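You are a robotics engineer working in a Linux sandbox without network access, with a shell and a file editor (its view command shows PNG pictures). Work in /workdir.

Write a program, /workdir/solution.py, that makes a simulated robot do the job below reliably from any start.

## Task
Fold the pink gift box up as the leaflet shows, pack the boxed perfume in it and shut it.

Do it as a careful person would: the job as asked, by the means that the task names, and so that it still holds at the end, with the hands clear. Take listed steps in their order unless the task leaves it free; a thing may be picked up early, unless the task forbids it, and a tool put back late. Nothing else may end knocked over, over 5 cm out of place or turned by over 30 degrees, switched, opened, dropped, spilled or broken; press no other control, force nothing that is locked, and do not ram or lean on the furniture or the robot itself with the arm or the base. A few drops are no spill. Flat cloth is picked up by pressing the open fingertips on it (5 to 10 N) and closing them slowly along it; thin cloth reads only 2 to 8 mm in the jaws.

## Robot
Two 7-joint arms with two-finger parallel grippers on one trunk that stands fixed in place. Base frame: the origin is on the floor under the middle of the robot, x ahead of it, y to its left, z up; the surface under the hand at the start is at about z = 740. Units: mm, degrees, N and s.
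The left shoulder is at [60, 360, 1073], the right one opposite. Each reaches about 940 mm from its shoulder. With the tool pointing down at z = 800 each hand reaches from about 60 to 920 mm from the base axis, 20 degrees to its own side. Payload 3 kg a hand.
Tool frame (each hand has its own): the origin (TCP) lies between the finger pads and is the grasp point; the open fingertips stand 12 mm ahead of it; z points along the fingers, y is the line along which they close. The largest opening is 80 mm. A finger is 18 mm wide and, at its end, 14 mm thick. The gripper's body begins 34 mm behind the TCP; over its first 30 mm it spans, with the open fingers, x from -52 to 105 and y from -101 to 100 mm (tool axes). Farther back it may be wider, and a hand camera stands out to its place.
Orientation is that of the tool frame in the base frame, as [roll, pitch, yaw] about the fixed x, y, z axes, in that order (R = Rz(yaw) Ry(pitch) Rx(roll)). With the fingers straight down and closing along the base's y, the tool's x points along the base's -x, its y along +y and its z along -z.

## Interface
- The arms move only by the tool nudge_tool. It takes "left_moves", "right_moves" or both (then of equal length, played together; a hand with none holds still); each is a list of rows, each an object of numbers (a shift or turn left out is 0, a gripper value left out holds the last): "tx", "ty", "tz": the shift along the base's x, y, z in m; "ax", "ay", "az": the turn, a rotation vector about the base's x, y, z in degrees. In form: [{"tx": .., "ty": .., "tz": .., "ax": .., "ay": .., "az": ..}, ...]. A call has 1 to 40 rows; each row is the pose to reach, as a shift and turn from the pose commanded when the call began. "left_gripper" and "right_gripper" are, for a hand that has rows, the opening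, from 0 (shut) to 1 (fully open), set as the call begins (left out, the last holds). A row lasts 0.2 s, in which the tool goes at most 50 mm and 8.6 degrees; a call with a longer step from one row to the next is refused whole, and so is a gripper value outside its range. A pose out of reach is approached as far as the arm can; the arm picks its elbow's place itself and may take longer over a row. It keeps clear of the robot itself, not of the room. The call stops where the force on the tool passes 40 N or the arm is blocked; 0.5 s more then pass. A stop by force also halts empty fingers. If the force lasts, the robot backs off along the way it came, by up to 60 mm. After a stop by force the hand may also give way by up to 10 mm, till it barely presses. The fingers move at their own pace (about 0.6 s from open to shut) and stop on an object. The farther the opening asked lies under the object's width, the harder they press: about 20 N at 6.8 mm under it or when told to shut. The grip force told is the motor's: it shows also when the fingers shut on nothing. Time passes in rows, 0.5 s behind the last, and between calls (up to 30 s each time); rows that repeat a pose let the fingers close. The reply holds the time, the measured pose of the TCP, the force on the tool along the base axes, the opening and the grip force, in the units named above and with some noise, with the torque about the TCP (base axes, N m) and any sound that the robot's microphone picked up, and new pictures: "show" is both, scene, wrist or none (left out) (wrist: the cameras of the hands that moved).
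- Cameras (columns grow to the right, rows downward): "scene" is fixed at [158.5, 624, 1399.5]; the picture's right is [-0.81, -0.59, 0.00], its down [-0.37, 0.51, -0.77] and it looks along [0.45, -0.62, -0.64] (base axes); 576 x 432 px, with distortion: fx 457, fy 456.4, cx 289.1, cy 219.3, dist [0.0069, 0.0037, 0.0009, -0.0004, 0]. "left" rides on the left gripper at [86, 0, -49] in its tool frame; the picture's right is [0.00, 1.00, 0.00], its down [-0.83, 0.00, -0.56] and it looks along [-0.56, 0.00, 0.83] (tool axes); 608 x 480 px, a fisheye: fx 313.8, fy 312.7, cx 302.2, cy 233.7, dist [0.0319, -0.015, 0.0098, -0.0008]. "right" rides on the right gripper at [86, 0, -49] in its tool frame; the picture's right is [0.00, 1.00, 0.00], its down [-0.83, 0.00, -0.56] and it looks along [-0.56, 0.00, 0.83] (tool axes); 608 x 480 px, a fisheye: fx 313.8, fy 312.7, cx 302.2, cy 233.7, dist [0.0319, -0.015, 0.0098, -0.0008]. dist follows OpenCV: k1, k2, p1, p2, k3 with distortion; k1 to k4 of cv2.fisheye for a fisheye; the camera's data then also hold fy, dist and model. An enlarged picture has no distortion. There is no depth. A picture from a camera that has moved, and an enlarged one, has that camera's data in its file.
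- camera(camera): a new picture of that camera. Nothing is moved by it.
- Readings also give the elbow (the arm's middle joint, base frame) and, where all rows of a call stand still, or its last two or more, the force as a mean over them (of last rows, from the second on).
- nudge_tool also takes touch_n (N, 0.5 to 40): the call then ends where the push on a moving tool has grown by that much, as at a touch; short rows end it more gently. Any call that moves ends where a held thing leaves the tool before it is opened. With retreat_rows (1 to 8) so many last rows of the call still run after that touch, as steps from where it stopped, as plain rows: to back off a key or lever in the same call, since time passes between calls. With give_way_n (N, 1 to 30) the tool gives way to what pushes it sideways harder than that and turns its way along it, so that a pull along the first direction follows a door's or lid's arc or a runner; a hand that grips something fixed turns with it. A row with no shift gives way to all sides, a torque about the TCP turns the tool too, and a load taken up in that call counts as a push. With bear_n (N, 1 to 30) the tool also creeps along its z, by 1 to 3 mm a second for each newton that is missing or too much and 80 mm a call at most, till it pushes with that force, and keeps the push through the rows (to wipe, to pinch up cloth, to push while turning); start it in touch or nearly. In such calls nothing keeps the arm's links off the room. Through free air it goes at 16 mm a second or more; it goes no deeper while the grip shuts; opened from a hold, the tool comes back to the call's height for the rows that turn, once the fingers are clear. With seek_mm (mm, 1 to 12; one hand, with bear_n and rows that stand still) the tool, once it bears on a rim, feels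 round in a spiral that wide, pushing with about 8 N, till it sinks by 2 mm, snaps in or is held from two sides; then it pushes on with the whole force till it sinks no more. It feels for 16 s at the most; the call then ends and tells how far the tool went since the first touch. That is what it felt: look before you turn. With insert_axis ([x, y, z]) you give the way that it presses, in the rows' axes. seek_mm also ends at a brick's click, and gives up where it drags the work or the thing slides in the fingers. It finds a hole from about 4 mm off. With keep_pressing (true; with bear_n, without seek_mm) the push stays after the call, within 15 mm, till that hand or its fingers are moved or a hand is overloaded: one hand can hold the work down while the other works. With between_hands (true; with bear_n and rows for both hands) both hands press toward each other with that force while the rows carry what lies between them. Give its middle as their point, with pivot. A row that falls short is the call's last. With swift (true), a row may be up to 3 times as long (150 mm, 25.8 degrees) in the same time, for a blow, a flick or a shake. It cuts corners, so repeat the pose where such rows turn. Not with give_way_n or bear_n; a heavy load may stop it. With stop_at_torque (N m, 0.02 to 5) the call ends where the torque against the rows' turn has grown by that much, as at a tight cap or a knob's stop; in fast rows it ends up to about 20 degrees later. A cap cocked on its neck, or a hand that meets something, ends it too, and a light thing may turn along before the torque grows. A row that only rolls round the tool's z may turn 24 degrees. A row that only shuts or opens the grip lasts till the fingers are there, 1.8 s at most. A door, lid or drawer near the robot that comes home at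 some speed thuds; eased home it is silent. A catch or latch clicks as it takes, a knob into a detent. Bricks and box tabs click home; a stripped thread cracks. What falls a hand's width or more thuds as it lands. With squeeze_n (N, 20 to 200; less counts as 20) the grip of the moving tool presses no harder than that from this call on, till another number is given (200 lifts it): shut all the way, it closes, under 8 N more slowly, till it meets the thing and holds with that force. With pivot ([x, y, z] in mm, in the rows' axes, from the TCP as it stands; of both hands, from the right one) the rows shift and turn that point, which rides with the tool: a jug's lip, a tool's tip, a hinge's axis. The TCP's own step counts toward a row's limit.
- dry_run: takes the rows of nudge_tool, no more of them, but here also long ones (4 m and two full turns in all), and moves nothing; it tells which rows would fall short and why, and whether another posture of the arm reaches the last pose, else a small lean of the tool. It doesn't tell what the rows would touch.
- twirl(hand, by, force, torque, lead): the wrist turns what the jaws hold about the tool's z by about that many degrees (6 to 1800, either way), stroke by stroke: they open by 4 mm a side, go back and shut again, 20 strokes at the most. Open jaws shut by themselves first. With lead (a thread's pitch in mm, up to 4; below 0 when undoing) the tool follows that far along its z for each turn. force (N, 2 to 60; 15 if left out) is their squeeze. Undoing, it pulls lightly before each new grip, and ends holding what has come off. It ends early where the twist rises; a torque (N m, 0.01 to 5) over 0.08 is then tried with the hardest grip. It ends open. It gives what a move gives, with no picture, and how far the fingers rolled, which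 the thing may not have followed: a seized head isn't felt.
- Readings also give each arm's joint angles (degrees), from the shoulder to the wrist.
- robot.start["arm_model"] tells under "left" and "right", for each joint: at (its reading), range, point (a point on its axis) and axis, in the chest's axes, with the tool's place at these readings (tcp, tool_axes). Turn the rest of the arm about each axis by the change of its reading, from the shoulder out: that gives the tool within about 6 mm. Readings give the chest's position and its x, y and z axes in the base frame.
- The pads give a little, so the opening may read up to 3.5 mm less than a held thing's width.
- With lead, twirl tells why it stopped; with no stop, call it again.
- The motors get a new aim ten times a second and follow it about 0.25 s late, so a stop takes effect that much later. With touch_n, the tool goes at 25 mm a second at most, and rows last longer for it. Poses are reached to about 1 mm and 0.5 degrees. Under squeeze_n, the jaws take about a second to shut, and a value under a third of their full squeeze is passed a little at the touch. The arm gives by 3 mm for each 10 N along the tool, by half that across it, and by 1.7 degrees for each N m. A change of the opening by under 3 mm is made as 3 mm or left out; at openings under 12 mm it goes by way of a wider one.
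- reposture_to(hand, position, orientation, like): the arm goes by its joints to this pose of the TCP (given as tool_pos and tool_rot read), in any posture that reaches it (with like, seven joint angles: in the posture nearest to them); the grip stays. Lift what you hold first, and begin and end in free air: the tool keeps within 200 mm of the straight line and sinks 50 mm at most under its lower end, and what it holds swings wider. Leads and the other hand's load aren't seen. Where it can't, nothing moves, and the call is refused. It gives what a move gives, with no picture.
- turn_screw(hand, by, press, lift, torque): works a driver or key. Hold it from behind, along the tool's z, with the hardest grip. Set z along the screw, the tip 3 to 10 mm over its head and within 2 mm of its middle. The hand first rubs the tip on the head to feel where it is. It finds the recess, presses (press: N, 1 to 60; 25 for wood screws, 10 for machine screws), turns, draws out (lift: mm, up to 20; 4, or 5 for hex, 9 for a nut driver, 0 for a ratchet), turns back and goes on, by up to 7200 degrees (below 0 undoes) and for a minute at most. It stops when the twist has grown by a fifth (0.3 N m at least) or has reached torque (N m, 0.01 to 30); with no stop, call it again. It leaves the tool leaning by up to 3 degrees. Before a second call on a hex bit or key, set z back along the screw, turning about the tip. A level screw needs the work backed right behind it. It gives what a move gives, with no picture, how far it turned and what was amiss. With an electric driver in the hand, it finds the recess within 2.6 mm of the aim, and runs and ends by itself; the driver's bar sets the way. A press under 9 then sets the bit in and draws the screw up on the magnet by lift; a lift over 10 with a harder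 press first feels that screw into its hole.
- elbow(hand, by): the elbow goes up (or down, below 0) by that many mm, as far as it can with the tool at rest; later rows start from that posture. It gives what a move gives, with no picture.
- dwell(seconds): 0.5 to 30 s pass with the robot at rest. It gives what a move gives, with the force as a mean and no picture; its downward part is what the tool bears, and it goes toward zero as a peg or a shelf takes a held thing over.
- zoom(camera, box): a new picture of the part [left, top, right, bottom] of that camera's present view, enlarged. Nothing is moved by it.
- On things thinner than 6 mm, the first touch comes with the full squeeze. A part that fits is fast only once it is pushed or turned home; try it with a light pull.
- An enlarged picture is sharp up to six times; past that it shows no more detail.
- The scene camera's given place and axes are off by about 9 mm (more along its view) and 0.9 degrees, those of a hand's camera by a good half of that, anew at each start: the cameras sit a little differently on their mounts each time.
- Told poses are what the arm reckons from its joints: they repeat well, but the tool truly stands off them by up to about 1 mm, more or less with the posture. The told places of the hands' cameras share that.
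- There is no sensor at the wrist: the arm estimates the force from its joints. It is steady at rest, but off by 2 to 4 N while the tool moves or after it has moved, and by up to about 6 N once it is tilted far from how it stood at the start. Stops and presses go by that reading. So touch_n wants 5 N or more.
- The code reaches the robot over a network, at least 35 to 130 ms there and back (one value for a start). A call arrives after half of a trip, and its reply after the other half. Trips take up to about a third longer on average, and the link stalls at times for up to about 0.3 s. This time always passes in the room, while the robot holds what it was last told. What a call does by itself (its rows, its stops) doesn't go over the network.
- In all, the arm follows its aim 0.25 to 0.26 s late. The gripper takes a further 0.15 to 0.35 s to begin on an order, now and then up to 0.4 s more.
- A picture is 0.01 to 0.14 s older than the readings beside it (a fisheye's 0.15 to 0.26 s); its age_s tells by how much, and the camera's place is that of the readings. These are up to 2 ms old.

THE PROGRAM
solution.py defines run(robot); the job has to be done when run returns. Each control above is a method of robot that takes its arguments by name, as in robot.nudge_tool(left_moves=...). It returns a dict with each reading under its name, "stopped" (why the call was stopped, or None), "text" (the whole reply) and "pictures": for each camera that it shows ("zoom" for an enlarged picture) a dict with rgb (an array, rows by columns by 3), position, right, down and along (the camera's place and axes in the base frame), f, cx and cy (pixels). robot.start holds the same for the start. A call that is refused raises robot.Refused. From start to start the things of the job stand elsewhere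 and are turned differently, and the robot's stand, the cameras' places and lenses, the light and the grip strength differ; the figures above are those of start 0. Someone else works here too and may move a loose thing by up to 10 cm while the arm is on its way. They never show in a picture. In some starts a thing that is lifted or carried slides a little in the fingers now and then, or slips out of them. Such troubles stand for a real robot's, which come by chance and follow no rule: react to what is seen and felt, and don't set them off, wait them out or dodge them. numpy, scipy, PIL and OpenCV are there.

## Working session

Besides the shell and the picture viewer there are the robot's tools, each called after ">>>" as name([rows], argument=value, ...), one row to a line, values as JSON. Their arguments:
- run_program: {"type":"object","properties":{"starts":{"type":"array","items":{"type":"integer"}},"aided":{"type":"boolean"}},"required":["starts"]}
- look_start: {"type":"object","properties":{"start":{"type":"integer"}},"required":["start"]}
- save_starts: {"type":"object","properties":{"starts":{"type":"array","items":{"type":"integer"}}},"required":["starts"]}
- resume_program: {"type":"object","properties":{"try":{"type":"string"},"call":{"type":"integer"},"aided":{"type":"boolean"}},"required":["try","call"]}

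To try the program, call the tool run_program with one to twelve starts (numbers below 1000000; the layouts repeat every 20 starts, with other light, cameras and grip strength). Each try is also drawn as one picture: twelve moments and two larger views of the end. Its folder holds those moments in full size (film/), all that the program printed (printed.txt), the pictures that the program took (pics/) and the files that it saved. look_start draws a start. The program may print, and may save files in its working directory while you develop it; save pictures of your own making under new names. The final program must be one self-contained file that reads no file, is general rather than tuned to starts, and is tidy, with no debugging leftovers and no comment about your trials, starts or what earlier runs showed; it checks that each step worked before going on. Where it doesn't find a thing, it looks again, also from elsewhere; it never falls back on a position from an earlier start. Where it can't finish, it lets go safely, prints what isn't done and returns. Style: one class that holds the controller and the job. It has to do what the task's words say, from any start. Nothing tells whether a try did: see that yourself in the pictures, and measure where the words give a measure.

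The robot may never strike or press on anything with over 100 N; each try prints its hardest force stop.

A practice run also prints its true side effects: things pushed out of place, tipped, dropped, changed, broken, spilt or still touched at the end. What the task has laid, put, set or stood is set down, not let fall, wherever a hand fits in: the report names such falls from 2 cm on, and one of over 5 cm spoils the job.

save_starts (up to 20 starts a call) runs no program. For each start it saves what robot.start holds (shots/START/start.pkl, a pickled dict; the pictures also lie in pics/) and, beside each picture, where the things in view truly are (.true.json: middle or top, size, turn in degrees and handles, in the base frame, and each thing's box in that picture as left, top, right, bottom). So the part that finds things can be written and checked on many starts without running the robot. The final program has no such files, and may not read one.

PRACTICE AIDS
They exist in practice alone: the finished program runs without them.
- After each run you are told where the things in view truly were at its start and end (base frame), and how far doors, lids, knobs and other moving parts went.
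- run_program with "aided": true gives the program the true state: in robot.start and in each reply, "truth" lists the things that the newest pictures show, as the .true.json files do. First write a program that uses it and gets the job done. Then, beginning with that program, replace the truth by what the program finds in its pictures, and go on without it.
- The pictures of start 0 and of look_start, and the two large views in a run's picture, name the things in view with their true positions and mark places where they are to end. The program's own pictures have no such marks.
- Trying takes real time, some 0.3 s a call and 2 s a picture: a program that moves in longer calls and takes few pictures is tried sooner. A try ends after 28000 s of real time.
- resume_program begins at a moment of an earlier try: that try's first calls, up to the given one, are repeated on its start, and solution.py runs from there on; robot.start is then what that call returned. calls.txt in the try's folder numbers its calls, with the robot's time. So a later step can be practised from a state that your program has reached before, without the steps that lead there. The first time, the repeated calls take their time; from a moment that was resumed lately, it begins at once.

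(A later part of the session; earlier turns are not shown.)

```bash
cd /workdir && cat src/b_job.py
```

```text
    # ------------------------------------------------------------------ the job

    def run(self):
        steps = [('find the blank and the perfume', self.survey),
                 ('set the perfume aside', self.park_perfume),
                 ('lay the blank square', self.square_blank),
                 ('lift the walls off the table', self.lift_walls),
                 ('bring the box to the work place', self.bring_to_work_place),
                 ('fold the front wall up', self.fold_front_wall),
                 ('fold the back wall up', self.fold_back_wall)]
        for side, word in SIDES.items():
            steps += [(f'fold the {word} back ear in', partial(self.fold_back_ear, side)),
                      (f'fold the {word} front ear in', partial(self.fold_front_ear, side))]
        steps += [(f'lock the {SIDES[side]} wall', partial(self.fold_side_wall, side)) for side in (RIGHT, LEFT)]
        steps += [(f'fold the {SIDES[side]} lid wing', partial(self.fold_wing, side)) for side in (LEFT, RIGHT)]
        steps += [('fold the tuck flap', self.fold_flap),
                  ('pack the perfume', self.pack_perfume),
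                  ('shut the lid', self.shut_lid)]
        for index, (_, step) in enumerate(steps):
            if not any(self.attempt(step, again) for again in range(TRIES)):
                self.let_go()
                print('Not done:', '; '.join(name for name, _ in steps[index:]))
                return
        print('The perfume is packed and the box is shut.')

    def attempt(self, step, again):
        """Tries a step once and tells whether it was seen to have worked."""
        try:
            if again and self.bench is not None:
                self.look_again()
            return step()
        except (InterruptedError, self.robot.Refused) as reason:
            print('Broken off:', reason)
            self.let_go()
            return False

    def park_perfume(self):
        """Sets the perfume down beyond the room that the right hand needs for folding."""
        x, y, yaw = self.perfume[:3]
        if y + PERFUME[0] / 2 * abs(sin(yaw)) < self.parking[1] + PERFUME[0] / 2 + 5 and x > 420:
            return True
        self.grasp_perfume(6)
        height = self.aim[RIGHT][0][2]
        axes = turn([0, 0, SQUARE]) @ hand(0)
        self.go(RIGHT, [self.shifted(RIGHT, z=9), (np.array([*self.parking, height + 9]), axes)], step=25)
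        self.go(RIGHT, [self.shifted(RIGHT, z=-9)], step=4)
        self.grip(RIGHT, 70)
        self.go(RIGHT, [self.shifted(RIGHT, z=130)])
        self.perfume[:3] = *self.parking, SQUARE
        return self.look_for_perfume() and np.linalg.norm(self.perfume[:2] - self.parking) < 25

    def square_blank(self):
        """Slides the blank to the bench. It is looked at from close by, since it may have been moved."""
        for _ in range(2 * TRIES):
            before = self.place.copy()
            axes = hand(-90 + (SQUARE - self.place[2]) / 2)
            beside = np.array([max(self.place[0], 440), max(self.place[1], self.bench[1]) + 290, TABLE_Z + 240])
            self.fly(LEFT, [(beside, turn([0, 0, SQUARE]) @ hand(-165))])
            self.fly(RIGHT, [self.at([0, 30, 130], axes)], 80)
            self.look(SIDES, lost=True)
            if self.is_at(self.bench):
                return True
            if np.linalg.norm(self.place[:2] - before[:2]) < 40:
                self.press(RIGHT, [0, 30], hand(-90 + (SQUARE - self.place[2]) / 2), 'floor', force=14)
                self.drag(RIGHT, self.bench)
                self.release(RIGHT)
        return False

    def lift_walls(self):
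        """Creases the front and the back wall so that they stand off the table."""
        self.tip_blank_up()
        if self.angles['front wall'] < 13:
            self.release(RIGHT)
            return False
        self.lift_back_wall()
        self.stand_by(LEFT, RIGHT)
        self.look(SIDES, {'front wall': (0, 60), 'back wall': (0, 70)})
        return self.angles['front wall'] > 18 and self.angles['back wall'] > 28

    def tip_blank_up(self):
        """Pins the front wall and swings the rest up, by the friction of a finger on the flap's edge."""
        def edge(x, angle, z=0.0):
            point = [x, 286 * cos(angle) - FLOOR_Y, table + z + 286 * sin(angle)]
            return self.at(point, hand(), (0, -15 - BACK, TIP))

        table = 0.0
        self.move({LEFT: [self.at([-170, 200, 130], hand())], RIGHT: [self.at([10, -86, 70], hand())]},
                  {LEFT: 30, RIGHT: 80}, free=True)
        self.press(RIGHT, [10, -86], hand(), 'front wall', force=24)
        if self.angles['front wall'] < 22:
            self.go(LEFT, [edge(-83, 0, z) for z in (60, 15, 5, 1, -2)])
            table = np.clip(self.measured(LEFT)[0][2] - TIP - TABLE_Z, -1.5, 1.5) + 0.4
            self.go(LEFT, [edge(x, 0) for x in (-83, -77, -73, -69.5, -66.5, -64)])
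            arc = [edge(np.interp(angle, [0, 20, 45, 80], [-64, -59, -58, -61]), angle)
                   for angle in (1, 2.5, 5, 8, 12, 16, 20, *np.linspace(26, 74, 9))]
            self.go(LEFT, arc)
            self.wait(3)
            self.go(LEFT, arc[:6:-1] + [edge(-100, 26)])
        self.fly(LEFT, [self.at([-200, 200, 170], hand(-90, 35, 180))], 80)
        self.look([LEFT], {'front wall': (0, 45)}, resting='front wall')

    def lift_back_wall(self):
        """Gets a finger under the flap of the tipped blank, pins the floor and swings the flap up."""
        def under(x, y, z):
            return self.at([x, y, z], hand(-90, 60, 180), (EDGE, 40, -6.5))

        def swung(angle, x=-58):
            return under(x, FLOOR_Y + 190 * cos(angle), 190 * sin(angle))

        tilt = self.angles['front wall'] - 4
        y, z = 294 * cos(tilt) - FLOOR_Y, max(294 * sin(tilt), 55)
        self.go(LEFT, [under(-175, y, z + 45), under(-150, y, z), under(-58, y, z)])
        self.release(RIGHT)
        self.press(RIGHT, [30, -22], hand(-90, 15, -90), 'floor', force=20, touch=(6, 0, TIP))
        self.go(LEFT, [swung(angle) for angle in np.linspace(28, 100, 9)])
        self.wait(2)
        self.go(LEFT, [swung(angle) for angle in np.linspace(100, 38, 6)] + [swung(38, -160)])
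        self.release(RIGHT)
        self.angles.update({'front wall': 29, 'back wall': 45})

    def bring_to_work_place(self):
        """With its walls off the table the blank needs less room in front and behind."""
        goal = np.array([np.clip(WORK_PLACE[0], self.bench[0] - 45, self.bench[0] + 65), self.bench[1]])
        for _ in range(TRIES):
            if self.is_at(goal):
                return True
            self.hold_panel(RIGHT)
            self.drag(RIGHT, goal)
            self.release(RIGHT)
            self.stand_by(LEFT, RIGHT)
            self.look(SIDES, lost=True)
        return False

    def fold_front_wall(self):
        """Card springs back, so every crease is bent far past its place and held there a while."""
        def push(angle, gap=0):
            y, z = self.wall_face(angle, 58.3 if angle <= 90 else 48)
            return self.at([-10, -y - gap, max(z - 10.3 * (angle <= 90), 5)], hand(), (-EDGE, 0, TIP))

        self.hold_panel(RIGHT)
        start = min(self.angles['front wall'] - 5, 80)
        self.fly(LEFT, [self.above(push(start, 10), 110), push(start, 10)], 50)
        self.go(LEFT, [push(angle) for angle in (*np.linspace(start, 90, 9), *np.linspace(96, 149, 9))])
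        self.wait(5)
        self.go(LEFT, [push(angle) for angle in np.linspace(149, 65, 6)] + [self.above(push(65), 130)])
        self.stand_by(LEFT)
        self.look([LEFT], {'front wall': (0, 110)})
        return self.angles['front wall'] > 74

    def fold_back_wall(self):
        """Pushes the lid upright by the flap, then slides down it on to the back wall."""
        def behind(y, z):
            return self.at([-10, y, z], hand(), (EDGE, 0, TIP))

        def push(angle, along, lean=32):
            return self.at([-10, *self.wall_face(angle, along)], hand(-90, lean, 90), (EDGE, 0, TIP))

        self.hold_panel(RIGHT)
        _, y, z = self.on_panel('tuck flap', [0, 268, -CARD / 2])
        start = min(np.degrees(np.arctan2(z, y - FLOOR_Y)), 84)
        self.fly(LEFT, [behind(y - 40, max(z + 60, 210)), behind(y + 12, z + 20), behind(y + 12, z - 15)], 0)
        self.go(LEFT, [behind(FLOOR_Y + 213 * cos(angle), 213 * sin(angle) - 13.5) for angle in np.arange(start, 86, 8)]
                + [push(95, 195, 14), push(105, 195, 28)])
        self.go(LEFT, [push(112, 170), push(118, 140), push(123, 110), push(127, 80), push(130, 60)]
                + [push(angle, 48) for angle in (133, 137, 141, 145, 149)], step=20)
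        self.wait(5)
        self.go(LEFT, [push(135, 48), push(122, 60), push(115, 100), push(112, 150), push(100, 185, 24),
                       push(88, 195, 12), push(76, 200, 0), self.at([-40, 115, 240], hand(-100))])
        self.stand_by(LEFT)
        self.look([LEFT], {'back wall': (0, 110)})
        return self.angles['back wall'] > 72

    def fold_back_ear(self, side):
        """The hand turns along with the ear, so that it stays clear of the lid."""
        def push(angle, along, z, twist, gap=0):
            heading = outward(side) - side * twist
            point = self.ear_face(side, 'back', angle, along, z) + gap * np.array([side * sin(twist), cos(twist), 0])
            corner = EDGE * np.clip((angle - twist + 5) / 15, 0, 1) * (angle >= twist)
            return self.at(point, hand(heading, 25 - twist / 10, heading), (-corner, -side * 25, TIP))

        ear = f'{SIDES[side]} back ear'
        self.hold_panel(-side)
        self.stand_by(side)
        if self.angles['back wall'] < 76:
            self.raise_back_wall(side)
        self.fly(side, [self.above(push(-8, 100, 25, 0, 8), 90), push(-8, 85, 25, 0, 8), push(-8, 45, 13, 0, 8)], 50)
        self.go(side, [push(angle, 41, 13, 0) for angle in (-5, 10, 25, 40, 55, 62)])
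        self.wait(1)
        self.go(side, [push(40, 41, 13, 0), push(20, 41, 14, 0), push(20, 41, 27, 10)]
                + [push(angle, 40, 27, angle - 10) for angle in (35, 50, 65)])
        self.go(side, [push(angle, np.interp(angle, [65, 100], [40, 36]), np.interp(angle, [90, 110], [27, 30]),
                            min(angle - 10, 90)) for angle in np.linspace(75, 150, 8)])
        self.wait(4)
        self.go(side, [push(angle, 37, 30, 90) for angle in np.linspace(150, 90, 5)] + [push(90, 37, 30, 90, 9)])
        self.go(side, [self.shifted(side, y=-20, z=45), self.shifted(side, y=-30, z=75),
                       self.at([side * 130, -80, 130], hand(-90 + 30 * side))])
        self.stand_by(side)
        self.look([side], {'back wall': (40, 110), ear: (0, 120)})
        return self.angles[ear] > 68

    def fold_front_ear(self, side):
        def push(angle, along, z, gap=0):
            point = self.ear_face(side, 'front', angle, along, z) - [0, gap, 0]
            touch = (-EDGE, -side * (20 + np.interp(angle, [75, 105], [BACK, 0])), TIP)
            return self.at(point, hand(outward(side), 25, outward(side)), touch)

        ear = f'{SIDES[side]} front ear'
        self.hold_panel(-side)
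        self.stand_by(side)
        self.fly(side, [push(-8, 41, z, 10) for z in (90, 30, 13)], 40)
        self.go(side, [push(angle, 41, 13) for angle in (-5, 10, 25, 40, 55, 70, 80)])
        self.wait(1)
        self.go(side, [push(55, 41, 13), push(35, 41, 14)] + [push(angle, 41, 31) for angle in (35, 50, 65, 80)]
                + [push(angle, np.interp(angle, [80, 110], [41, 34]), 31) for angle in np.linspace(90, 152, 7)])
        self.wait(4)
        self.go(side, [push(angle, 36, 31) for angle in np.linspace(152, 70, 6)] + [push(70, 36, 85)])
        self.stand_by(side)
        self.look([side], {ear: (0, 120)})
        return self.angles[ear] > 68

    def raise_back_wall(self, side):
        """Bends a back wall that has sagged forward again, by the top of the lid."""
        def behind(y, z):
            return self.at([30 * side, y, z], hand(), (EDGE, 0, TIP))

        _, y, z = self.on_panel('tuck flap', [0, 268, -CARD / 2])
        self.fly(side, [self.at([side * 190, 110, 260], hand()), behind(y + 25, 250), behind(y + 25, z - 18)], 0)
        self.go(side, [behind(min(y, 100), 190), behind(50, 195), behind(30, 195)])
        self.wait(2)
        self.go(side, [behind(115, 195), behind(115, 255), self.at([side * 190, 90, 260], hand())])
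        self.stand_by(side)
        self.look([side], {'back wall': (40, 110)})

    def fold_side_wall(self, side):
        outer, top, inner = (f'{SIDES[side]} {name}' for name in ('outer wall', 'wall top', 'inner wall'))
        if self.angles['back wall'] < 76:
            self.hold_panel(-side)
            self.raise_back_wall(side)
        self.hold_wall(-side)
        self.stand_by(side)
        if self.angles[inner] < 30:
            self.raise_side_wall(side)
            self.roll_side_wall(side)
        else:
            self.right_side_wall(side, 95 - self.angles[outer])
        self.lock_side_wall(side)
        self.stand_by(side)
        self.look([side], {(outer, top, inner): (0, 90)})
        return self.angles[outer] > 83

    def raise_side_wall(self, side):
        """The hand on the front wall tips the box, so that a finger gets under the flat side wall."""
        def push(swing, tilt=0, lean=30, depth=11, along=121.5):
            u, z = 2 * WALL_X + along * cos(swing), CARD / 2 + along * sin(swing)
            u, z = u * cos(tilt) - z * sin(tilt) - WALL_X, u * sin(tilt) + z * cos(tilt)
            point = [side * (u - depth * sin(lean)), -28 if lean else -15, z - depth * cos(lean)]
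            return self.at(point, hand(-90, lean, outward(side)), (0, side * BACK, TIP))

        def tipped(tilt):
            return self.tipped_out(-side, self.wall_grasp(-side), tilt)

        ready = push(-5, 14, along=145)
        self.fly(side, [self.above(ready, 120)], 0)
        self.move({-side: [tipped(tilt) for tilt in (3, 7, 11, 14, 14)], side: [self.aim[side], ready]})
        self.go(side, [push(-5, 14, along=123), push(2, 14, along=123)])
        self.move({-side: [tipped(tilt) for tilt in (11, 8, 5, 2, 0, 0)],
                   side: [push(9, 11), push(16, 8), push(23, 5), push(31, 2), push(36)]})
        self.bear(-side, 15)
        self.go(side, [push(44), push(52, 0, 30, 12), push(60, 0, 30, 13)]
                + [push(swing, 0, lean, 14) for swing, lean in ((68, 24), (76, 17), (84, 9), (92, 2), (98, 0))])
        self.wait(2)

    def roll_side_wall(self, side):
        """Bends the inner wall in over the ears with the back of a finger."""
        def push(u, z, opening=48):
            return self.at([side * u, 0, z], hand(), (0, side * (opening / 2 + BACK), TIP))

        self.go(side, [push(100, 102, 0), push(130, 102, 0)])
        self.go(side, [self.aim[side]] * 3 + [push(89, 105)], 48)
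        self.go(side, [push(WALL_X + 1.5 * cos(angle) - along * sin(angle), RIM + along * cos(angle) + 1.5 * sin(angle))
                       for angle, along in zip(range(15, 91, 15), (47, 48, 49, 50, 51, 51))])
< truncated lines 282-292 >
...bring the inner wall's tabs over their slots and the palm presses them home."""
        self.go(side, [self.astride(side, 40, z) for z in (50, 50, 50, 50, 40, 30, 21)], 40)
        for opening in (32, 24, 17):
            self.go(side, [self.astride(side, opening, 21)] * 3, opening)
        self.clicks = 0
        for opening, force in ((8, 20), (0, 27), (8, 29), (4, 29)):
            self.go(side, [self.astride(side, 10, 21)])
            self.grip(side, opening, squeeze_n=20)
            self.go(side, [self.astride(side, 10, z) for z in (18, 16, 14.5)])
            self.go(side, [self.aim[side]] * 8, bear_n=force)
            if self.clicks:
                break
        self.grip(side, 13)
        self.go(side, [self.aim[side]] * 8, bear_n=25)
        self.grip(side, 24)
        self.fly(side, [self.shifted(side, z=75), self.shifted(side, x=side * 60, y=-20, z=130)], check=False)

    def fold_wing(self, side):
        """A level finger sweeps the wing round; the jaws then squeeze it flat on the upright lid."""
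        def push(angle, along, gap=0):
            point = [side * (77 + along * cos(angle) + 1.5 * sin(angle)),
                     lid_y + gap - along * sin(angle) + 1.5 * cos(angle), 118]
            return self.at(point, self.level(side), (EDGE, -side * (20 + np.interp(angle, [75, 105], [BACK, 0])), TIP))

        def astride(opening, u=50):
            return self.at([side * u, lid_y + 2.5 - opening / 2, 118], self.level(side), (EDGE, 0, TIP))

        wing = f'{SIDES[side]} lid wing'
        if self.holds.get(-side) != 'wall':
            self.hold_rim(-side)
        self.stand_by(side, level=True)
        lid_y = self.on_panel('lid', [0, 170, 0])[1]
        self.fly(side, [push(0, 90, 12), push(0, 42, 10)], 40)
        self.go(side, [push(angle, np.interp(angle, [75, 105], [42, 33])) for angle in np.linspace(-8, 130, 22)])
        for opening in (27, 11):
            self.go(side, [astride(opening)] * 3, opening)
        self.wait(4)
        self.go(side, [astride(27), astride(40), astride(40), astride(40), astride(40, 75), astride(40, 125)], 40)
        self.stand_by(side, level=True)
        self.look([side], {wing: (0, 130)})
        return self.angles[wing] > 86

    def fold_flap(self):
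        """Holds the flap upright and carries it back, so that the lid swings open under it."""
        def pinch(back, lean=0, along=30):
            point = [0, FLOOR_Y + LID * sin(back) - along * sin(lean), RIM + LID * cos(back) + along * cos(lean)]
            return self.at(point, hand(0, lean, -90))

        self.hold_rim(LEFT)
        self.stand_by(RIGHT, swivel=30)
        self.fly(RIGHT, [self.at([200, 20, 270], hand(0))])
        start = 90 - self.angles['back wall'] - self.angles['lid']
        lean = np.clip(self.angles['tuck flap'] - start, -10, 33)
        self.fly(RIGHT, [self.above(pinch(start, lean, 90), 265), pinch(start, lean, 90), pinch(start, lean)], 40)
        self.grip(RIGHT, 0, squeeze_n=40)
        self.go(RIGHT, [pinch(*point) for point in np.linspace((start, lean), (94, 33), 13)])
        self.wait(5)
        self.go(RIGHT, [pinch(82, 30), pinch(70, 27), pinch(58, 25)])
        self.grip(RIGHT, 36)
        self.go(RIGHT, [self.shifted(RIGHT, y=-15, z=75)])
        self.stand_by(RIGHT)
        self.angles['tuck flap'] = 73
        self.look([RIGHT], {'lid': (-80, 20), 'tuck flap': (0, 100)})
        return self.angles['tuck flap'] > 60 and self.angles['lid'] < -35

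    def pack_perfume(self):
        """The perfume travels just over the table and rises only beside the box."""
        def carried(x, z, y=2):
            return self.at([x, y, z + 15], hand(0))

        self.hold_rim(LEFT)
        self.grasp_perfume(15)
        self.go(RIGHT, [self.shifted(RIGHT, z=9), carried(175, 9, -40), carried(160, 45, -40), carried(152, 72, -40),
                        carried(30, 72, -40), carried(0, 72), carried(0, 25)], step=25, carrying=True)
        self.go(RIGHT, [carried(0, z) for z in (15, 9, 5, CARD)], carrying=True)
        self.grip(RIGHT, 56)
        self.go(RIGHT, [self.shifted(RIGHT, z=50), self.at([0, -20, 130], hand(0))])
        self.stand_by(RIGHT, high=True)
        self.look([RIGHT], {'lid': (-90, 0)})
        self.perfume[:3] = self.place
        return self.look_for_perfume() and np.linalg.norm(self.perfume[:2] - self.place[:2]) < 20

    def shut_lid(self):
        self.hold_rim(LEFT)
        if self.angles['lid'] < 0:
            self.raise_lid()
        self.tuck_lid()
        self.release(LEFT)
        self.stand_by(RIGHT)
        self.angles.update({'tuck flap': 90, 'left lid wing': 90, 'right lid wing': 90})
        self.wait(2)
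        self.look(SIDES, {'lid': (0, 90)})
        return self.angles['lid'] > 85

    def raise_lid(self):
        def push(angle, back=0, up=0):
            y, z = self.lid_face(angle, LID if angle < 0 else 88, 0)
            return self.at([0, y + 2 + back, z + up - 16 * (angle < 0)], hand(), (EDGE, 0, TIP))

        start = self.angles['lid']
        self.fly(RIGHT, [self.above(push(start, 15), 225), push(start, 15)], 40)
        self.go(RIGHT, [push(angle) for angle in np.linspace(start, 45, 14)])
        self.wait(2)
        self.go(RIGHT, [push(30), push(15), push(0), push(0, 10, 75)])
        self.stand_by(RIGHT)
        self.look([RIGHT], {'lid': (-60, 60)})

    def tuck_lid(self):
        """One finger tips the lid while the other bends the flap in, so that it passes inside the front wall."""
        def push(angle, along, lean=0, opening=40, off=CARD / 2):
            return self.at([0, *self.lid_face(angle, along, off)], hand(0, lean, 90), (0, -opening / 2, TIP))

        start = min(self.angles['lid'], 50)
        ready = push(start, 86, 0, 80, 20)
        self.fly(RIGHT, [self.above(ready, 215), ready], 80)
        self.go(RIGHT, [push(angle, np.interp(angle, [24, 53], [86, 91]), 0, 80) for angle in np.linspace(start, 53, 7)])
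        self.go(RIGHT, [push(53, 91, 0, opening) for opening in (70, 55, 46, 46)], 46)
        self.go(RIGHT, [push(53, along, lean, 46) for along, lean in ((88, -8), (84, -14), (78, -16), (73, -15))])
        self.go(RIGHT, [push(angle, 68, 39 - angle) for angle in (54, 54, 54, 54, 57, 60, 63, 66, 69, 71)], 40, step=10)
        self.go(RIGHT, [push(72, 69, -24), push(73, 71, -16), push(74, 72, -8), push(75, 73), push(76, 73, 8),
                        push(77, 73, 15), push(77, 72, 18), push(77, 62, 17), push(77, 54, 15), push(77, 48, 13)])
        self.go(RIGHT, [push(angle, 48, 88.5 - angle, 40, 2.5) for angle in (80, 83, 86, 88)])
        self.go(RIGHT, [self.aim[RIGHT]] * 10, bear_n=15, insert_axis=[0, 0, -1])
        self.fly(RIGHT, [self.shifted(RIGHT, z=10), self.shifted(RIGHT, z=120)], check=False)

    # ------------------------------------------------------------------ holding things

    def press(self, side, point, axes, what, force=22, touch=(0, 0, TIP)):
        """Pins flat card to the table with the fingertips."""
        self.holds[side] = what
        self.go(side, [self.at([*point, z], axes, touch) for z in (45, 20, 10, 5, 2.5, 0.5, CARD - force / 4.5)])
        self.bear(side, force, 0.6 * self.aim[side][1][:, 2] + [0, 0, -0.4])

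    def bear(self, side, force, axis=(0, 0, -1)):
        self.go(side, [self.aim[side]] * 6, bear_n=force, insert_axis=unit(axis).tolist(), keep_pressing=True)

    def drag(self, side, goal):
        """Slides the pinned box over the table till it stands square at the goal."""
        position, axes = self.aim[side]
        offset = position - [*self.place[:2], 0]
        path = []
        for x, y, yaw in np.linspace(self.place, [*goal, SQUARE], 9)[1:]:
            spin = turn([0, 0, yaw - self.place[2]])
            path.append(([x, y, 0] + spin @ offset, spin @ axes))
        self.go(side, path, step=18, turn_step=4)
        self.place = np.array([*goal, SQUARE])

    def hold_panel(self, side):
        """Holds the box by the flat side wall and frees the other hand."""
        if self.holds.get(side) != 'panel':
            axes = hand(outward(side))
            self.fly(side, [self.at([side * 190, 0, 100], axes)], 66)
            self.press(side, [side * 184, 0], axes, 'panel')
            self.hand_over(-side)

    def hold_wall(self, side):
        """Holds the box by pinching the front wall and frees the other hand."""
        self.release(side)
        self.release(-side)
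        self.stand_by(-side, side)
        self.look(SIDES)
        y = self.on_panel('front wall', [0, -95, 0])[1]
        self.fly(side, [self.wall_grasp(side, y, 70), self.wall_grasp(side, y), self.wall_grasp(side)], 40)
        self.holds[side] = 'wall'
        self.grip(side, 0, squeeze_n=40)
        if not 1 < self.opening(side) < 8:
            raise InterruptedError('the front wall is not between the fingers')
        self.angles['front wall'] = 90
        self.look([-side])

    def wall_grasp(self, side, y=-FLOOR_Y, back=0):
        return self.at([side * (48 + back * sin(25)), y, 33 + back * cos(25)], hand(outward(side), 25, outward(side)))

    def hold_rim(self, side):
        """Holds the box with level fingers on a side wall, clear of the lid, and frees the other hand."""
        def over(u, z):
            return self.at([side * u, -8, z], self.level(side), (-EDGE, 0, TIP))

        if self.holds.get(side) != 'rim':
            self.stand_by(side, level=True)
            self.fly(side, [over(130, 110), over(100, 85), over(84, 70)], 58)
            self.holds[side] = 'rim'
            self.go(side, [over(84, z) for z in (64, 61, 59)])
            self.bear(side, 20)
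            self.hand_over(-side)

    def hand_over(self, side):
        self.release(side)
        self.stand_by(side)
        self.look([side])

    def release(self, side):
        what = self.holds.pop(side, None)
        if what == 'wall':
            self.grip(side, 30, check=False)
            self.fly(side, [self.shifted(side, side * 28, -4, 65), self.shifted(side, side * 60, -50, 90)], check=False)
        elif what == 'rim':
            self.fly(side, [self.shifted(side, z=25), self.shifted(side, side * 70, 0, 60)], check=False)
            self.stand_by(side, level=True)
        elif what:
            self.fly(side, [self.shifted(side, z=z) for z in (8, 13, 18, 24, 32, 45, 80)], check=False)

    def grasp_perfume(self, height):
        """Takes the perfume by its long sides, the fingertips that far above its underside."""
        def over(z):
            heading = (self.perfume[2] - SQUARE + 110) % 180 - 110
            return np.array([*self.perfume[:2], TABLE_Z + z + TIP]), turn([0, 0, SQUARE]) @ hand(heading)

        for _ in range(TRIES):
            before = self.perfume.copy()
            self.fly(RIGHT, [over(130)], 76)
            if not self.look_for_perfume():
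                raise InterruptedError('the perfume is not in sight')
            if np.linalg.norm(self.perfume[:2] - before[:2]) < 15:
                break
        self.go(RIGHT, [over(60), over(38), over(26), over(height)])
        self.grip(RIGHT, 0, rows=7, squeeze_n=20)
        if not 26 < self.opening(RIGHT) < 50:
            raise InterruptedError('the perfume is not between the fingers')

    def let_go(self):
        """Opens both hands and takes them clear of the box, from wherever they are."""
        for side in sorted(SIDES, key=self.holds.__contains__):
            try:
                self.aim[side] = position, axes = self.measured(side)
                if side in self.holds:
                    self.release(side)
                elif position[2] < TABLE_Z + 230:
                    self.grip(side, min(self.opening(side) + 20, 80), check=False)
                    away = position - 60 * axes[:, 2], axes
                    self.fly(side, [away, self.above(away, 270)], step=20, check=False)
                self.stand_by(side, level=self.is_level(side))
            except (InterruptedError, self.robot.Refused) as reason:
                print(f'The {SIDES[side]} hand is not clear:', reason)

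    # ------------------------------------------------------------------ places on the box

    def box_axes(self):
        return turn([0, 0, self.place[2]])

    def at(self, point, axes, touch=(0, 0, TIP)):
        """The tool's pose that brings `touch`, a point of the tool, to a point of the box's frame."""
        return [*self.place[:2], TABLE_Z] + self.box_axes() @ (point - axes @ touch), self.box_axes() @ axes

    def astride(self, side, opening, z):
        """Jaws over a side wall, the outer pad on its outside."""
        return self.at([side * (WALL_X + 2 - opening / 2), 0, z], hand())

    def tipped_out(self, side, pose, angle):
        """A pose swung outward about the foot of a side wall."""
        foot = self.at([side * WALL_X, 0, 0], hand(), (0, 0, 0))[0]
        spin = turn(self.box_axes() @ [0, side * angle, 0])
        return foot + spin @ (pose[0] - foot), spin @ pose[1]

    def shifted(self, side, x=0, y=0, z=0):
        return self.aim[side][0] + self.box_axes() @ [x, y, z], self.aim[side][1]

    @staticmethod
    def above(pose, height):
        return np.array([*pose[0][:2], TABLE_Z + height]), pose[1]

    @staticmethod
    def level(side):
        return hand(outward(-side), 78, outward(side))

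    def is_at(self, goal):
        return np.linalg.norm(self.place[:2] - goal) < 20 and abs(self.place[2] - SQUARE) < 6

    @staticmethod
    def panel_frames(angles):
        """For each panel, the turn and shift from the flat blank's middle plane into the box's frame."""
        frames = {None: (np.eye(3), np.array([0, 0, CARD / 2]))}
        spins = turn([np.multiply((*axis, 0), angles[name]) for name, (_, _, axis, _) in PANELS.items()])
        for (name, (parent, point, _, _)), spin in zip(PANELS.items(), spins):
            axes, shift = frames[parent]
            frames[name] = axes @ spin, shift + axes @ ((np.eye(3) - spin) @ (*point, 0))
        return frames

    def on_panel(self, name, point):
        axes, shift = self.panel_frames(self.angles)[name]
        return axes @ point + shift

    @staticmethod
    def wall_face(angle, along):
        """Distance from the middle and height of a point on the outside of the front or back wall."""
        return (FLOOR_Y + along * cos(angle) + CARD / 2 * sin(angle),
                CARD / 2 + along * sin(angle) - CARD / 2 * cos(angle))

    @staticmethod
    def ear_face(side, wall, angle, along, z):
        """A point on the outside of an ear whose wall leans out as a folded wall does."""
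        y = FLOOR_Y + 0.14 * (z - CARD / 2) - along * sin(angle) + CARD / 2 * cos(angle)
        return np.array([side * (85 + along * cos(angle) + CARD / 2 * sin(angle)), y if wall == 'back' else -y, z])

    @staticmethod
    def lid_face(angle, along, off):
        return FLOOR_Y - along * sin(angle) + off * cos(angle), RIM + along * cos(angle) + off * sin(angle)
```

```bash
cd /workdir && cat src/c_move.py src/d_see.py src/z_tail.py src/dbg.py
```

```text
    # ------------------------------------------------------------------ moving the arms

    def measured(self, side):
        angles = self.reading[f'{SIDES[side]}_tool_rot']
        return (np.array(self.reading[f'{SIDES[side]}_tool_pos'], float),
                Rotation.from_euler('xyz', angles, degrees=True).as_matrix())

    def opening(self, side):
        return self.reading[f'{SIDES[side]}_opening']

    def wait(self, seconds):
        self.reading = self.robot.dwell(seconds=seconds)

    def go(self, side, path, opening=None, **options):
        self.move({side: path}, {} if opening is None else {side: opening}, **options)

    def fly(self, side, path, opening=None, **options):
        """A move that ends in free air."""
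        self.go(side, path, opening, free=True, **options)

    def grip(self, side, opening, rows=4, **options):
        self.go(side, [self.aim[side]] * rows, opening, **options)

    def move(self, paths, openings=None, step=40, turn_step=8, free=False, check=True, carrying=False, **options):
        """Takes the hands through their poses together."""
        rows = self.subdivide(paths, step, turn_step)
        for first in range(0, len(rows), 20):
            batch = rows[first:first + 20]
            arguments = {f'{SIDES[side]}_gripper': float(value) / 80 for side, value in (openings or {}).items()}
            for side in paths:
                position, axes = self.aim[side]
                arguments[f'{SIDES[side]}_moves'] = [
                    dict(zip(('tx', 'ty', 'tz', 'ax', 'ay', 'az'),
                             np.r_[(row[side][0] - position) / 1000, turn_between(axes, row[side][1])].tolist()))
                    for row in batch]
            self.reading = self.robot.nudge_tool(**arguments, **options)
            self.aim.update(batch[-1])
            self.clicks += str(self.reading.get('heard')).count('click')
            stopped = self.reading['stopped']
            if stopped or 'bear_n' in options:
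                self.aim.update({side: self.measured(side) for side in paths})
            if stopped and (carrying or 'left the tool' not in stopped):
                raise InterruptedError(stopped)
        for side in paths:
            short = np.linalg.norm(self.measured(side)[0] - self.aim[side][0]) > 16
            if free or short:
                self.aim[side] = self.measured(side)
            if check and short:
                raise InterruptedError(f'the {SIDES[side]} hand fell short')

    def subdivide(self, paths, step, turn_step):
        rows, last = [], {side: self.aim[side] for side in paths}
        for index in range(max(map(len, paths.values()))):
            goal = {side: path[min(index, len(path) - 1)] for side, path in paths.items()}
            ways = {side: (goal[side][0] - last[side][0], turn_between(last[side][1], goal[side][1])) for side in paths}
            count = int(max(max(np.linalg.norm(shift) / step, np.linalg.norm(spin) / turn_step)
                            for shift, spin in ways.values()) - 1e-6) + 1
            rows += [{side: (last[side][0] + shift * part, turn(spin * part) @ last[side][1])
                      for side, (shift, spin) in ways.items()} for part in np.arange(1, count + 1) / count]
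            last = goal
        return rows

    def stand_by(self, *sides, swivel=50, level=False, high=False):
        """Takes free hands to their side of the box, from where their cameras overlook it."""
        paths = {}
        for side in sides:
            pose = (self.at([side * 240, 0, 200], self.level(side)) if level else
                    self.at([side * (90 if high else 200), -20, 220], hand(-90 + 65 * side)))
            position, axes = self.aim[side] = self.measured(side)
            if level != self.is_level(side):
                clear = self.at([side * 250, -20, 290], hand())[0]
                self.fly(side, [(clear, axes)])
                self.swing(side, (clear, pose[1]), 10 if level else swivel)
            if np.linalg.norm(position - pose[0]) > 15 or np.linalg.norm(turn_between(axes, pose[1])) > 8:
                paths[side] = [pose, pose]
        if paths:
            self.move(paths, dict.fromkeys(paths, 80), free=True)
        for side in sides:
            now = self.arm(side, self.reading[f'{SIDES[side]}_joint angles'])[3]
            if not level and abs(now - swivel) > 18:
                self.reading = self.robot.elbow(hand=SIDES[side], by=250 * (cos(swivel) - cos(now)))

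    def is_level(self, side):
        return self.aim[side][1][2, 2] > -0.35

    def swing(self, side, pose, swivel):
        """Goes to a pose by the joints, in the roomiest posture whose elbow is swung out that far."""
        low, high = np.transpose(self.robot.start['arm_model'][SIDES[side]]['range'])

        def room(joints):
            miss = np.linalg.norm(self.arm(side, joints)[0] - pose[0])
            return min(*(joints - low), *(high - joints), joints[5] - 5) - miss

        guesses = [[-10, 20 + swivel / 2, 10 + swivel, 125, roll, 60, 0] for roll in (-90, 0, 80)]
        joints = max((self.solve_arm(side, guess, pose, swivel) for guess in guesses), key=room)
        self.reading = self.robot.reposture_to(
            hand=SIDES[side], position=pose[0].tolist(), like=joints.tolist(),
            orientation=Rotation.from_matrix(pose[1]).as_euler('xyz', degrees=True).tolist())
        self.aim[side] = self.measured(side)
        if self.reading['stopped']:
            raise InterruptedError(self.reading['stopped'])

    def arm(self, side, joints):
        """The tool's position and axes, its Jacobian and the elbow's outward swivel at these joint angles."""
        model = self.robot.start['arm_model'][SIDES[side]]
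        axes, shift, points, hinges = np.eye(3), np.array(self.robot.start['chest position']), [], []
        spins = turn(unit(model['axis']) * np.subtract(joints, model['at'])[:, None])
        for point, hinge, spin in zip(np.array(model['point']), unit(model['axis']), spins):
            points.append(axes @ point + shift)
            hinges.append(axes @ hinge)
            axes, shift = axes @ spin, shift + axes @ (point - spin @ point)
        position = axes @ model['tcp'] + shift
        jacobian = np.vstack([np.cross(hinges, position - points).T / 300, np.transpose(hinges)])
        reach, elbow = unit(points[5] - points[1]), points[3] - points[1]
        across = unit(np.cross(reach, [0, 0, 1]))
        swivel = np.degrees(np.arctan2(side * elbow @ across, elbow @ np.cross(across, reach)))
        return position, axes @ np.transpose(model['tool_axes']), jacobian, swivel

    def solve_arm(self, side, guess, pose, swivel):
        joints = np.array(guess, float)
        for _ in range(30):
            position, axes, jacobian, now = self.arm(side, joints)
            error = np.r_[np.degrees((pose[0] - position) / 300), turn_between(axes, pose[1]), swivel - now]
            if np.linalg.norm(error) < 0.1:
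                break
            jacobian = np.vstack([jacobian, [self.arm(side, joints + nudge)[3] - now for nudge in np.eye(7)]])
            change = jacobian.T @ np.linalg.solve(jacobian @ jacobian.T + 1e-4 * np.eye(7), error)
            joints += change * min(1, 17 / np.abs(change).max())
            if joints[5] < 0:
                joints[4:] = joints[4] + 180, -joints[5], joints[6] + 180
        joints[[4, 6]] = (joints[[4, 6]] + [180, 225]) % 360 - [180, 225]
        return joints

    # ------------------------------------------------------------------ looking

    def survey(self):
        """Looks at the table from several sides, learns how the cameras sit and chooses where to work."""
        def views(x, y, *poses):
            paths = {side: [(np.array([x, y - side * out, TABLE_Z + z]),
                             turn([0, 0, SQUARE]) @ hand(-90 + side * twist, lean, 90))] * 2
                     for side, (out, z, twist, lean) in zip(SIDES, poses)}
            self.move(paths, dict.fromkeys(SIDES, 80), free=True)
            return [self.picture(side) for side in SIDES]

        pictures = views(470, 50, (200, 330, 10, 15), (200, 330, 0, 15))
        for side in SIDES:
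            self.swing(side, self.aim[side], 45)
        self.find_blank(pictures)
        x, y = np.clip(self.place[:2] + [30, 0], (450, 30), (580, 200))
        pictures += views(x, y, (200, 220, 85, 0), (200, 220, 85, 0))
        pictures += views(x - 20, y, (150, 150, 15, 0), (150, 150, 15, 0))
        return self.study(pictures)

    def look_again(self):
        free = [side for side in SIDES if side not in self.holds]
        for side in free:
            self.stand_by(side, level=self.is_level(side))
        self.look(free, lost=True)

    def picture(self, side):
        return dict(self.robot.camera(camera=SIDES[side])['pictures'][SIDES[side]], side=side)


def run(robot):
    GiftBoxPacker(robot).run()

import pickle, sys, inspect
SHORT={'front wall':'F','back wall':'B','lid':'LID','tuck flap':'TUCK','left front ear':'lfe','right front ear':'rfe','left back ear':'lbe','right back ear':'rbe','left outer wall':'lo','right outer wall':'ro','left wall top':'lt','right wall top':'rt','left inner wall':'li','right inner wall':'ri','left lid wing':'lw','right lid wing':'rw'}
def fm(v,n=0): return ','.join(f'{x+0:.{n}f}' for x in v)
def trueplace(now):
    M={'pink gift box':('centre',(0,0)),'front wall':('pivot',(0.15,-54)),'back wall':('pivot',(-0.1,54)),'left outer wall':('pivot',(-88.3,-0.3)),'right outer wall':('pivot',(88.25,0.05)),'inside':('top',(-0.1,3.9))}
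    t=now.get('pink gift box',{}).get('tilt',0) or 0
    a=[(p[0],-54+(p[1]+54)*cos(t)) for n,(k,p) in M.items() if n in now];b=[now[n][k][:2] for n,(k,p) in M.items() if n in now]
    for n,p,par in (('left wall top',(-146.2,-0.5),'left outer wall'),('right wall top',(146.3,0.2),'right outer wall'),('lid',(-0.3,111.9),'back wall')):
        if n in now and par in now and t<2: p0=np.array(M[par][1]);a.append(p0+(np.array(p)-p0)*cos(now[par]['now']));b.append(now[n]['pivot'][:2])
    if len(a)<3: return None
    a=np.array(a);b=np.array(b);a0=a-a.mean(0);b0=b-b.mean(0)
    y=np.degrees(np.arctan2((a0[:,0]*b0[:,1]-a0[:,1]*b0[:,0]).sum(),(a0*b0).sum()))
    return np.r_[b.mean(0)-turn([0,0,y])[:2,:2]@a.mean(0),y]
class Spy:
    """logs every call"""
    def __init__(s,robot): s.r=robot;s.start=robot.start;s.Refused=robot.Refused;s.n=0;s.T={};s.now={};s.f=open('log.txt','w');s.note(robot.start)
    def note(s,r):
        s.now={t['name'].replace('pink gift box ',''):t for t in r.get('truth') or []};s.T.update(s.now)
    def say(s,*a): print(*a,file=s.f,flush=True)
    def __getattr__(s,name):
        def call(**k):
            st=[f for f in inspect.stack(0)[1:8] if f.function not in('move','go','fly','grip','wait','call','picture','<listcomp>','<genexpr>','bear')]
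            tag=f'{st[0].function}:{st[0].lineno}';s.n+=1
            if hasattr(s.r,'tag'): s.r.tag=(tag,'fly' in [f.function for f in inspect.stack(0)[1:5]] or st[0].function in('stand_by','swing'))
            r=getattr(s.r,name)(**k);s.note(r);c=s.c
            if name=='camera': return r
            o=f'[{s.n}] {tag} t={r["clock"]:.0f}'
            for h in SIDES.values():
                if h+'_moves' in k or k.get('hand')==h or name=='dwell' or (LEFT if h=='left' else RIGHT) in c.holds:
                    B=c.box_axes().T;o+=f' {h[0].upper()}'
                    if h+'_moves' in k or name!='nudge_tool': o+=f" p={fm(B@(np.array(r[h+'_tool_pos'])-[*c.place[:2],740]))} o={r[h+'_opening']:.0f}"
                    o+=f" F={fm(B@r[h+'_wrist_force'])}"
            if name=='reposture_to': o+=f" q={fm(r[k['hand']+'_joint angles'])} asked={fm(k['like'])}"
            if 'bear_n' in k: o+=f" bear={k['bear_n']}"
            if r['stopped']: o+=' STOP '+r['stopped'].replace('the force on the tool passed its limit','').split('(the read')[0][:70]
            if name=='elbow': o+=f" by={k['by']:.0f} q={fm(r[k['hand']+'_joint angles'])}"
            if 'short' in r['text'] or 'reach' in r['text'].split('clock')[0]: o+=' TEXT '+r['text'].split('clock')[0][:300]
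            if r.get('heard'): o+=f" HEARD {r['heard']}"
            o+=' | '+' '.join(f'{v}={s.now[n]["now"]:.0f}' for n,v in SHORT.items() if n in s.now and abs(s.now[n]['now'])>2.5 and abs(s.now[n]['now']-90)>1.5)
            p=trueplace(s.now)
            if p is not None: o+=f' | d={fm(np.r_[c.box_axes()[:2,:2].T@(p-c.place)[:2],p[2]-c.place[2]])}'+(f" tilt={s.now['pink gift box']['tilt']}" if s.now.get('pink gift box',{}).get('tilt') else '')
            s.say(o);return r
        return call
class Dev(GiftBoxPacker):
    TRUTH=True;STOP=None
    def __init__(s,robot):
        spy=Spy(robot);spy.c=s;super().__init__(spy);s.rec=[];s.shots=[];s.seen={}
    def attempt(s,step,again):
        name=getattr(step,'func',step).__name__+str(getattr(step,'args',''))
        if s.STOP and name.startswith(s.STOP): raise SystemExit
        s.stepname=name;s.robot.say('##',name,again);ok=super().attempt(step,again)
        s.robot.say('   q',*[f"{h[0]} {fm(s.reading[h+'_joint angles'])} sw={s.arm(sd,s.reading[h+'_joint angles'])[3]:.0f}" for sd,h in SIDES.items()],'place',fm(s.place))
        if not ok: print('FAILED',name,again,'call',s.robot.n);s.robot.say('## FAILED')
        return ok
    def picture(s,side):
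        if hasattr(s.robot.r,'tag'): s.robot.camera(camera=SIDES[side]);p={}
        else: p=super().picture(side)
        s.seen.update(s.robot.now)
        s.shots.append(dict(n=s.robot.n,side=side,reading={k:v for k,v in s.reading.items() if k not in('pictures','truth','text')}));return p
    def record(s,kind,**k):
        s.rec.append(dict(kind=kind,step=s.stepname,shots=s.shots,truth=s.seen,holds=dict(s.holds),**k));seen=s.seen;s.shots=[];s.seen={}
        pickle.dump(s.rec,open('looks.pkl','wb'));return seen
    def prior(s): return dict(place=s.place.copy(),angles=dict(s.angles),perfume=None if s.perfume is None else s.perfume.copy(),mounts={k:v.copy() for k,v in s.mounts.items()})
    def adopt(s,seen):
        p=trueplace(seen)
        if p is not None: s.place=p
        s.angles.update({n:s.robot.T[n]['now'] for n in SHORT if n in s.robot.T})
    def trueperfume(s):
        t=s.robot.T['boxed perfume'];return np.array([*t['centre'][:2],t['yaw'],32.])
    def look(s,sides,folds=None,resting='floor',lost=False):
        prior=s.prior();[s.picture(x) for x in sides]
        s.adopt(s.record('look',prior=prior,folds=folds,resting=resting,lost=lost))
    def find_blank(s,pictures): s.adopt(s.seen)
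    def study(s,pictures):
        s.adopt(s.record('survey',prior=s.prior()));s.perfume=s.trueperfume()
        P=np.vstack([v[3] for v in PANELS.values()])@s.box_axes()[:2,:2].T+s.place[:2]
        s.bench=np.array([max(P[:,0].min()+108,415),WORK_PLACE[1]]);s.parking=np.array([max(s.perfume[0]+10,460),s.bench[1]-365]);return True
    def look_for_perfume(s):
        prior=s.prior();s.picture(RIGHT);s.record('perfume',prior=prior);s.perfume=s.trueperfume();return True
def run(robot):
    try: Dev(robot).run()
    except SystemExit: pass
```

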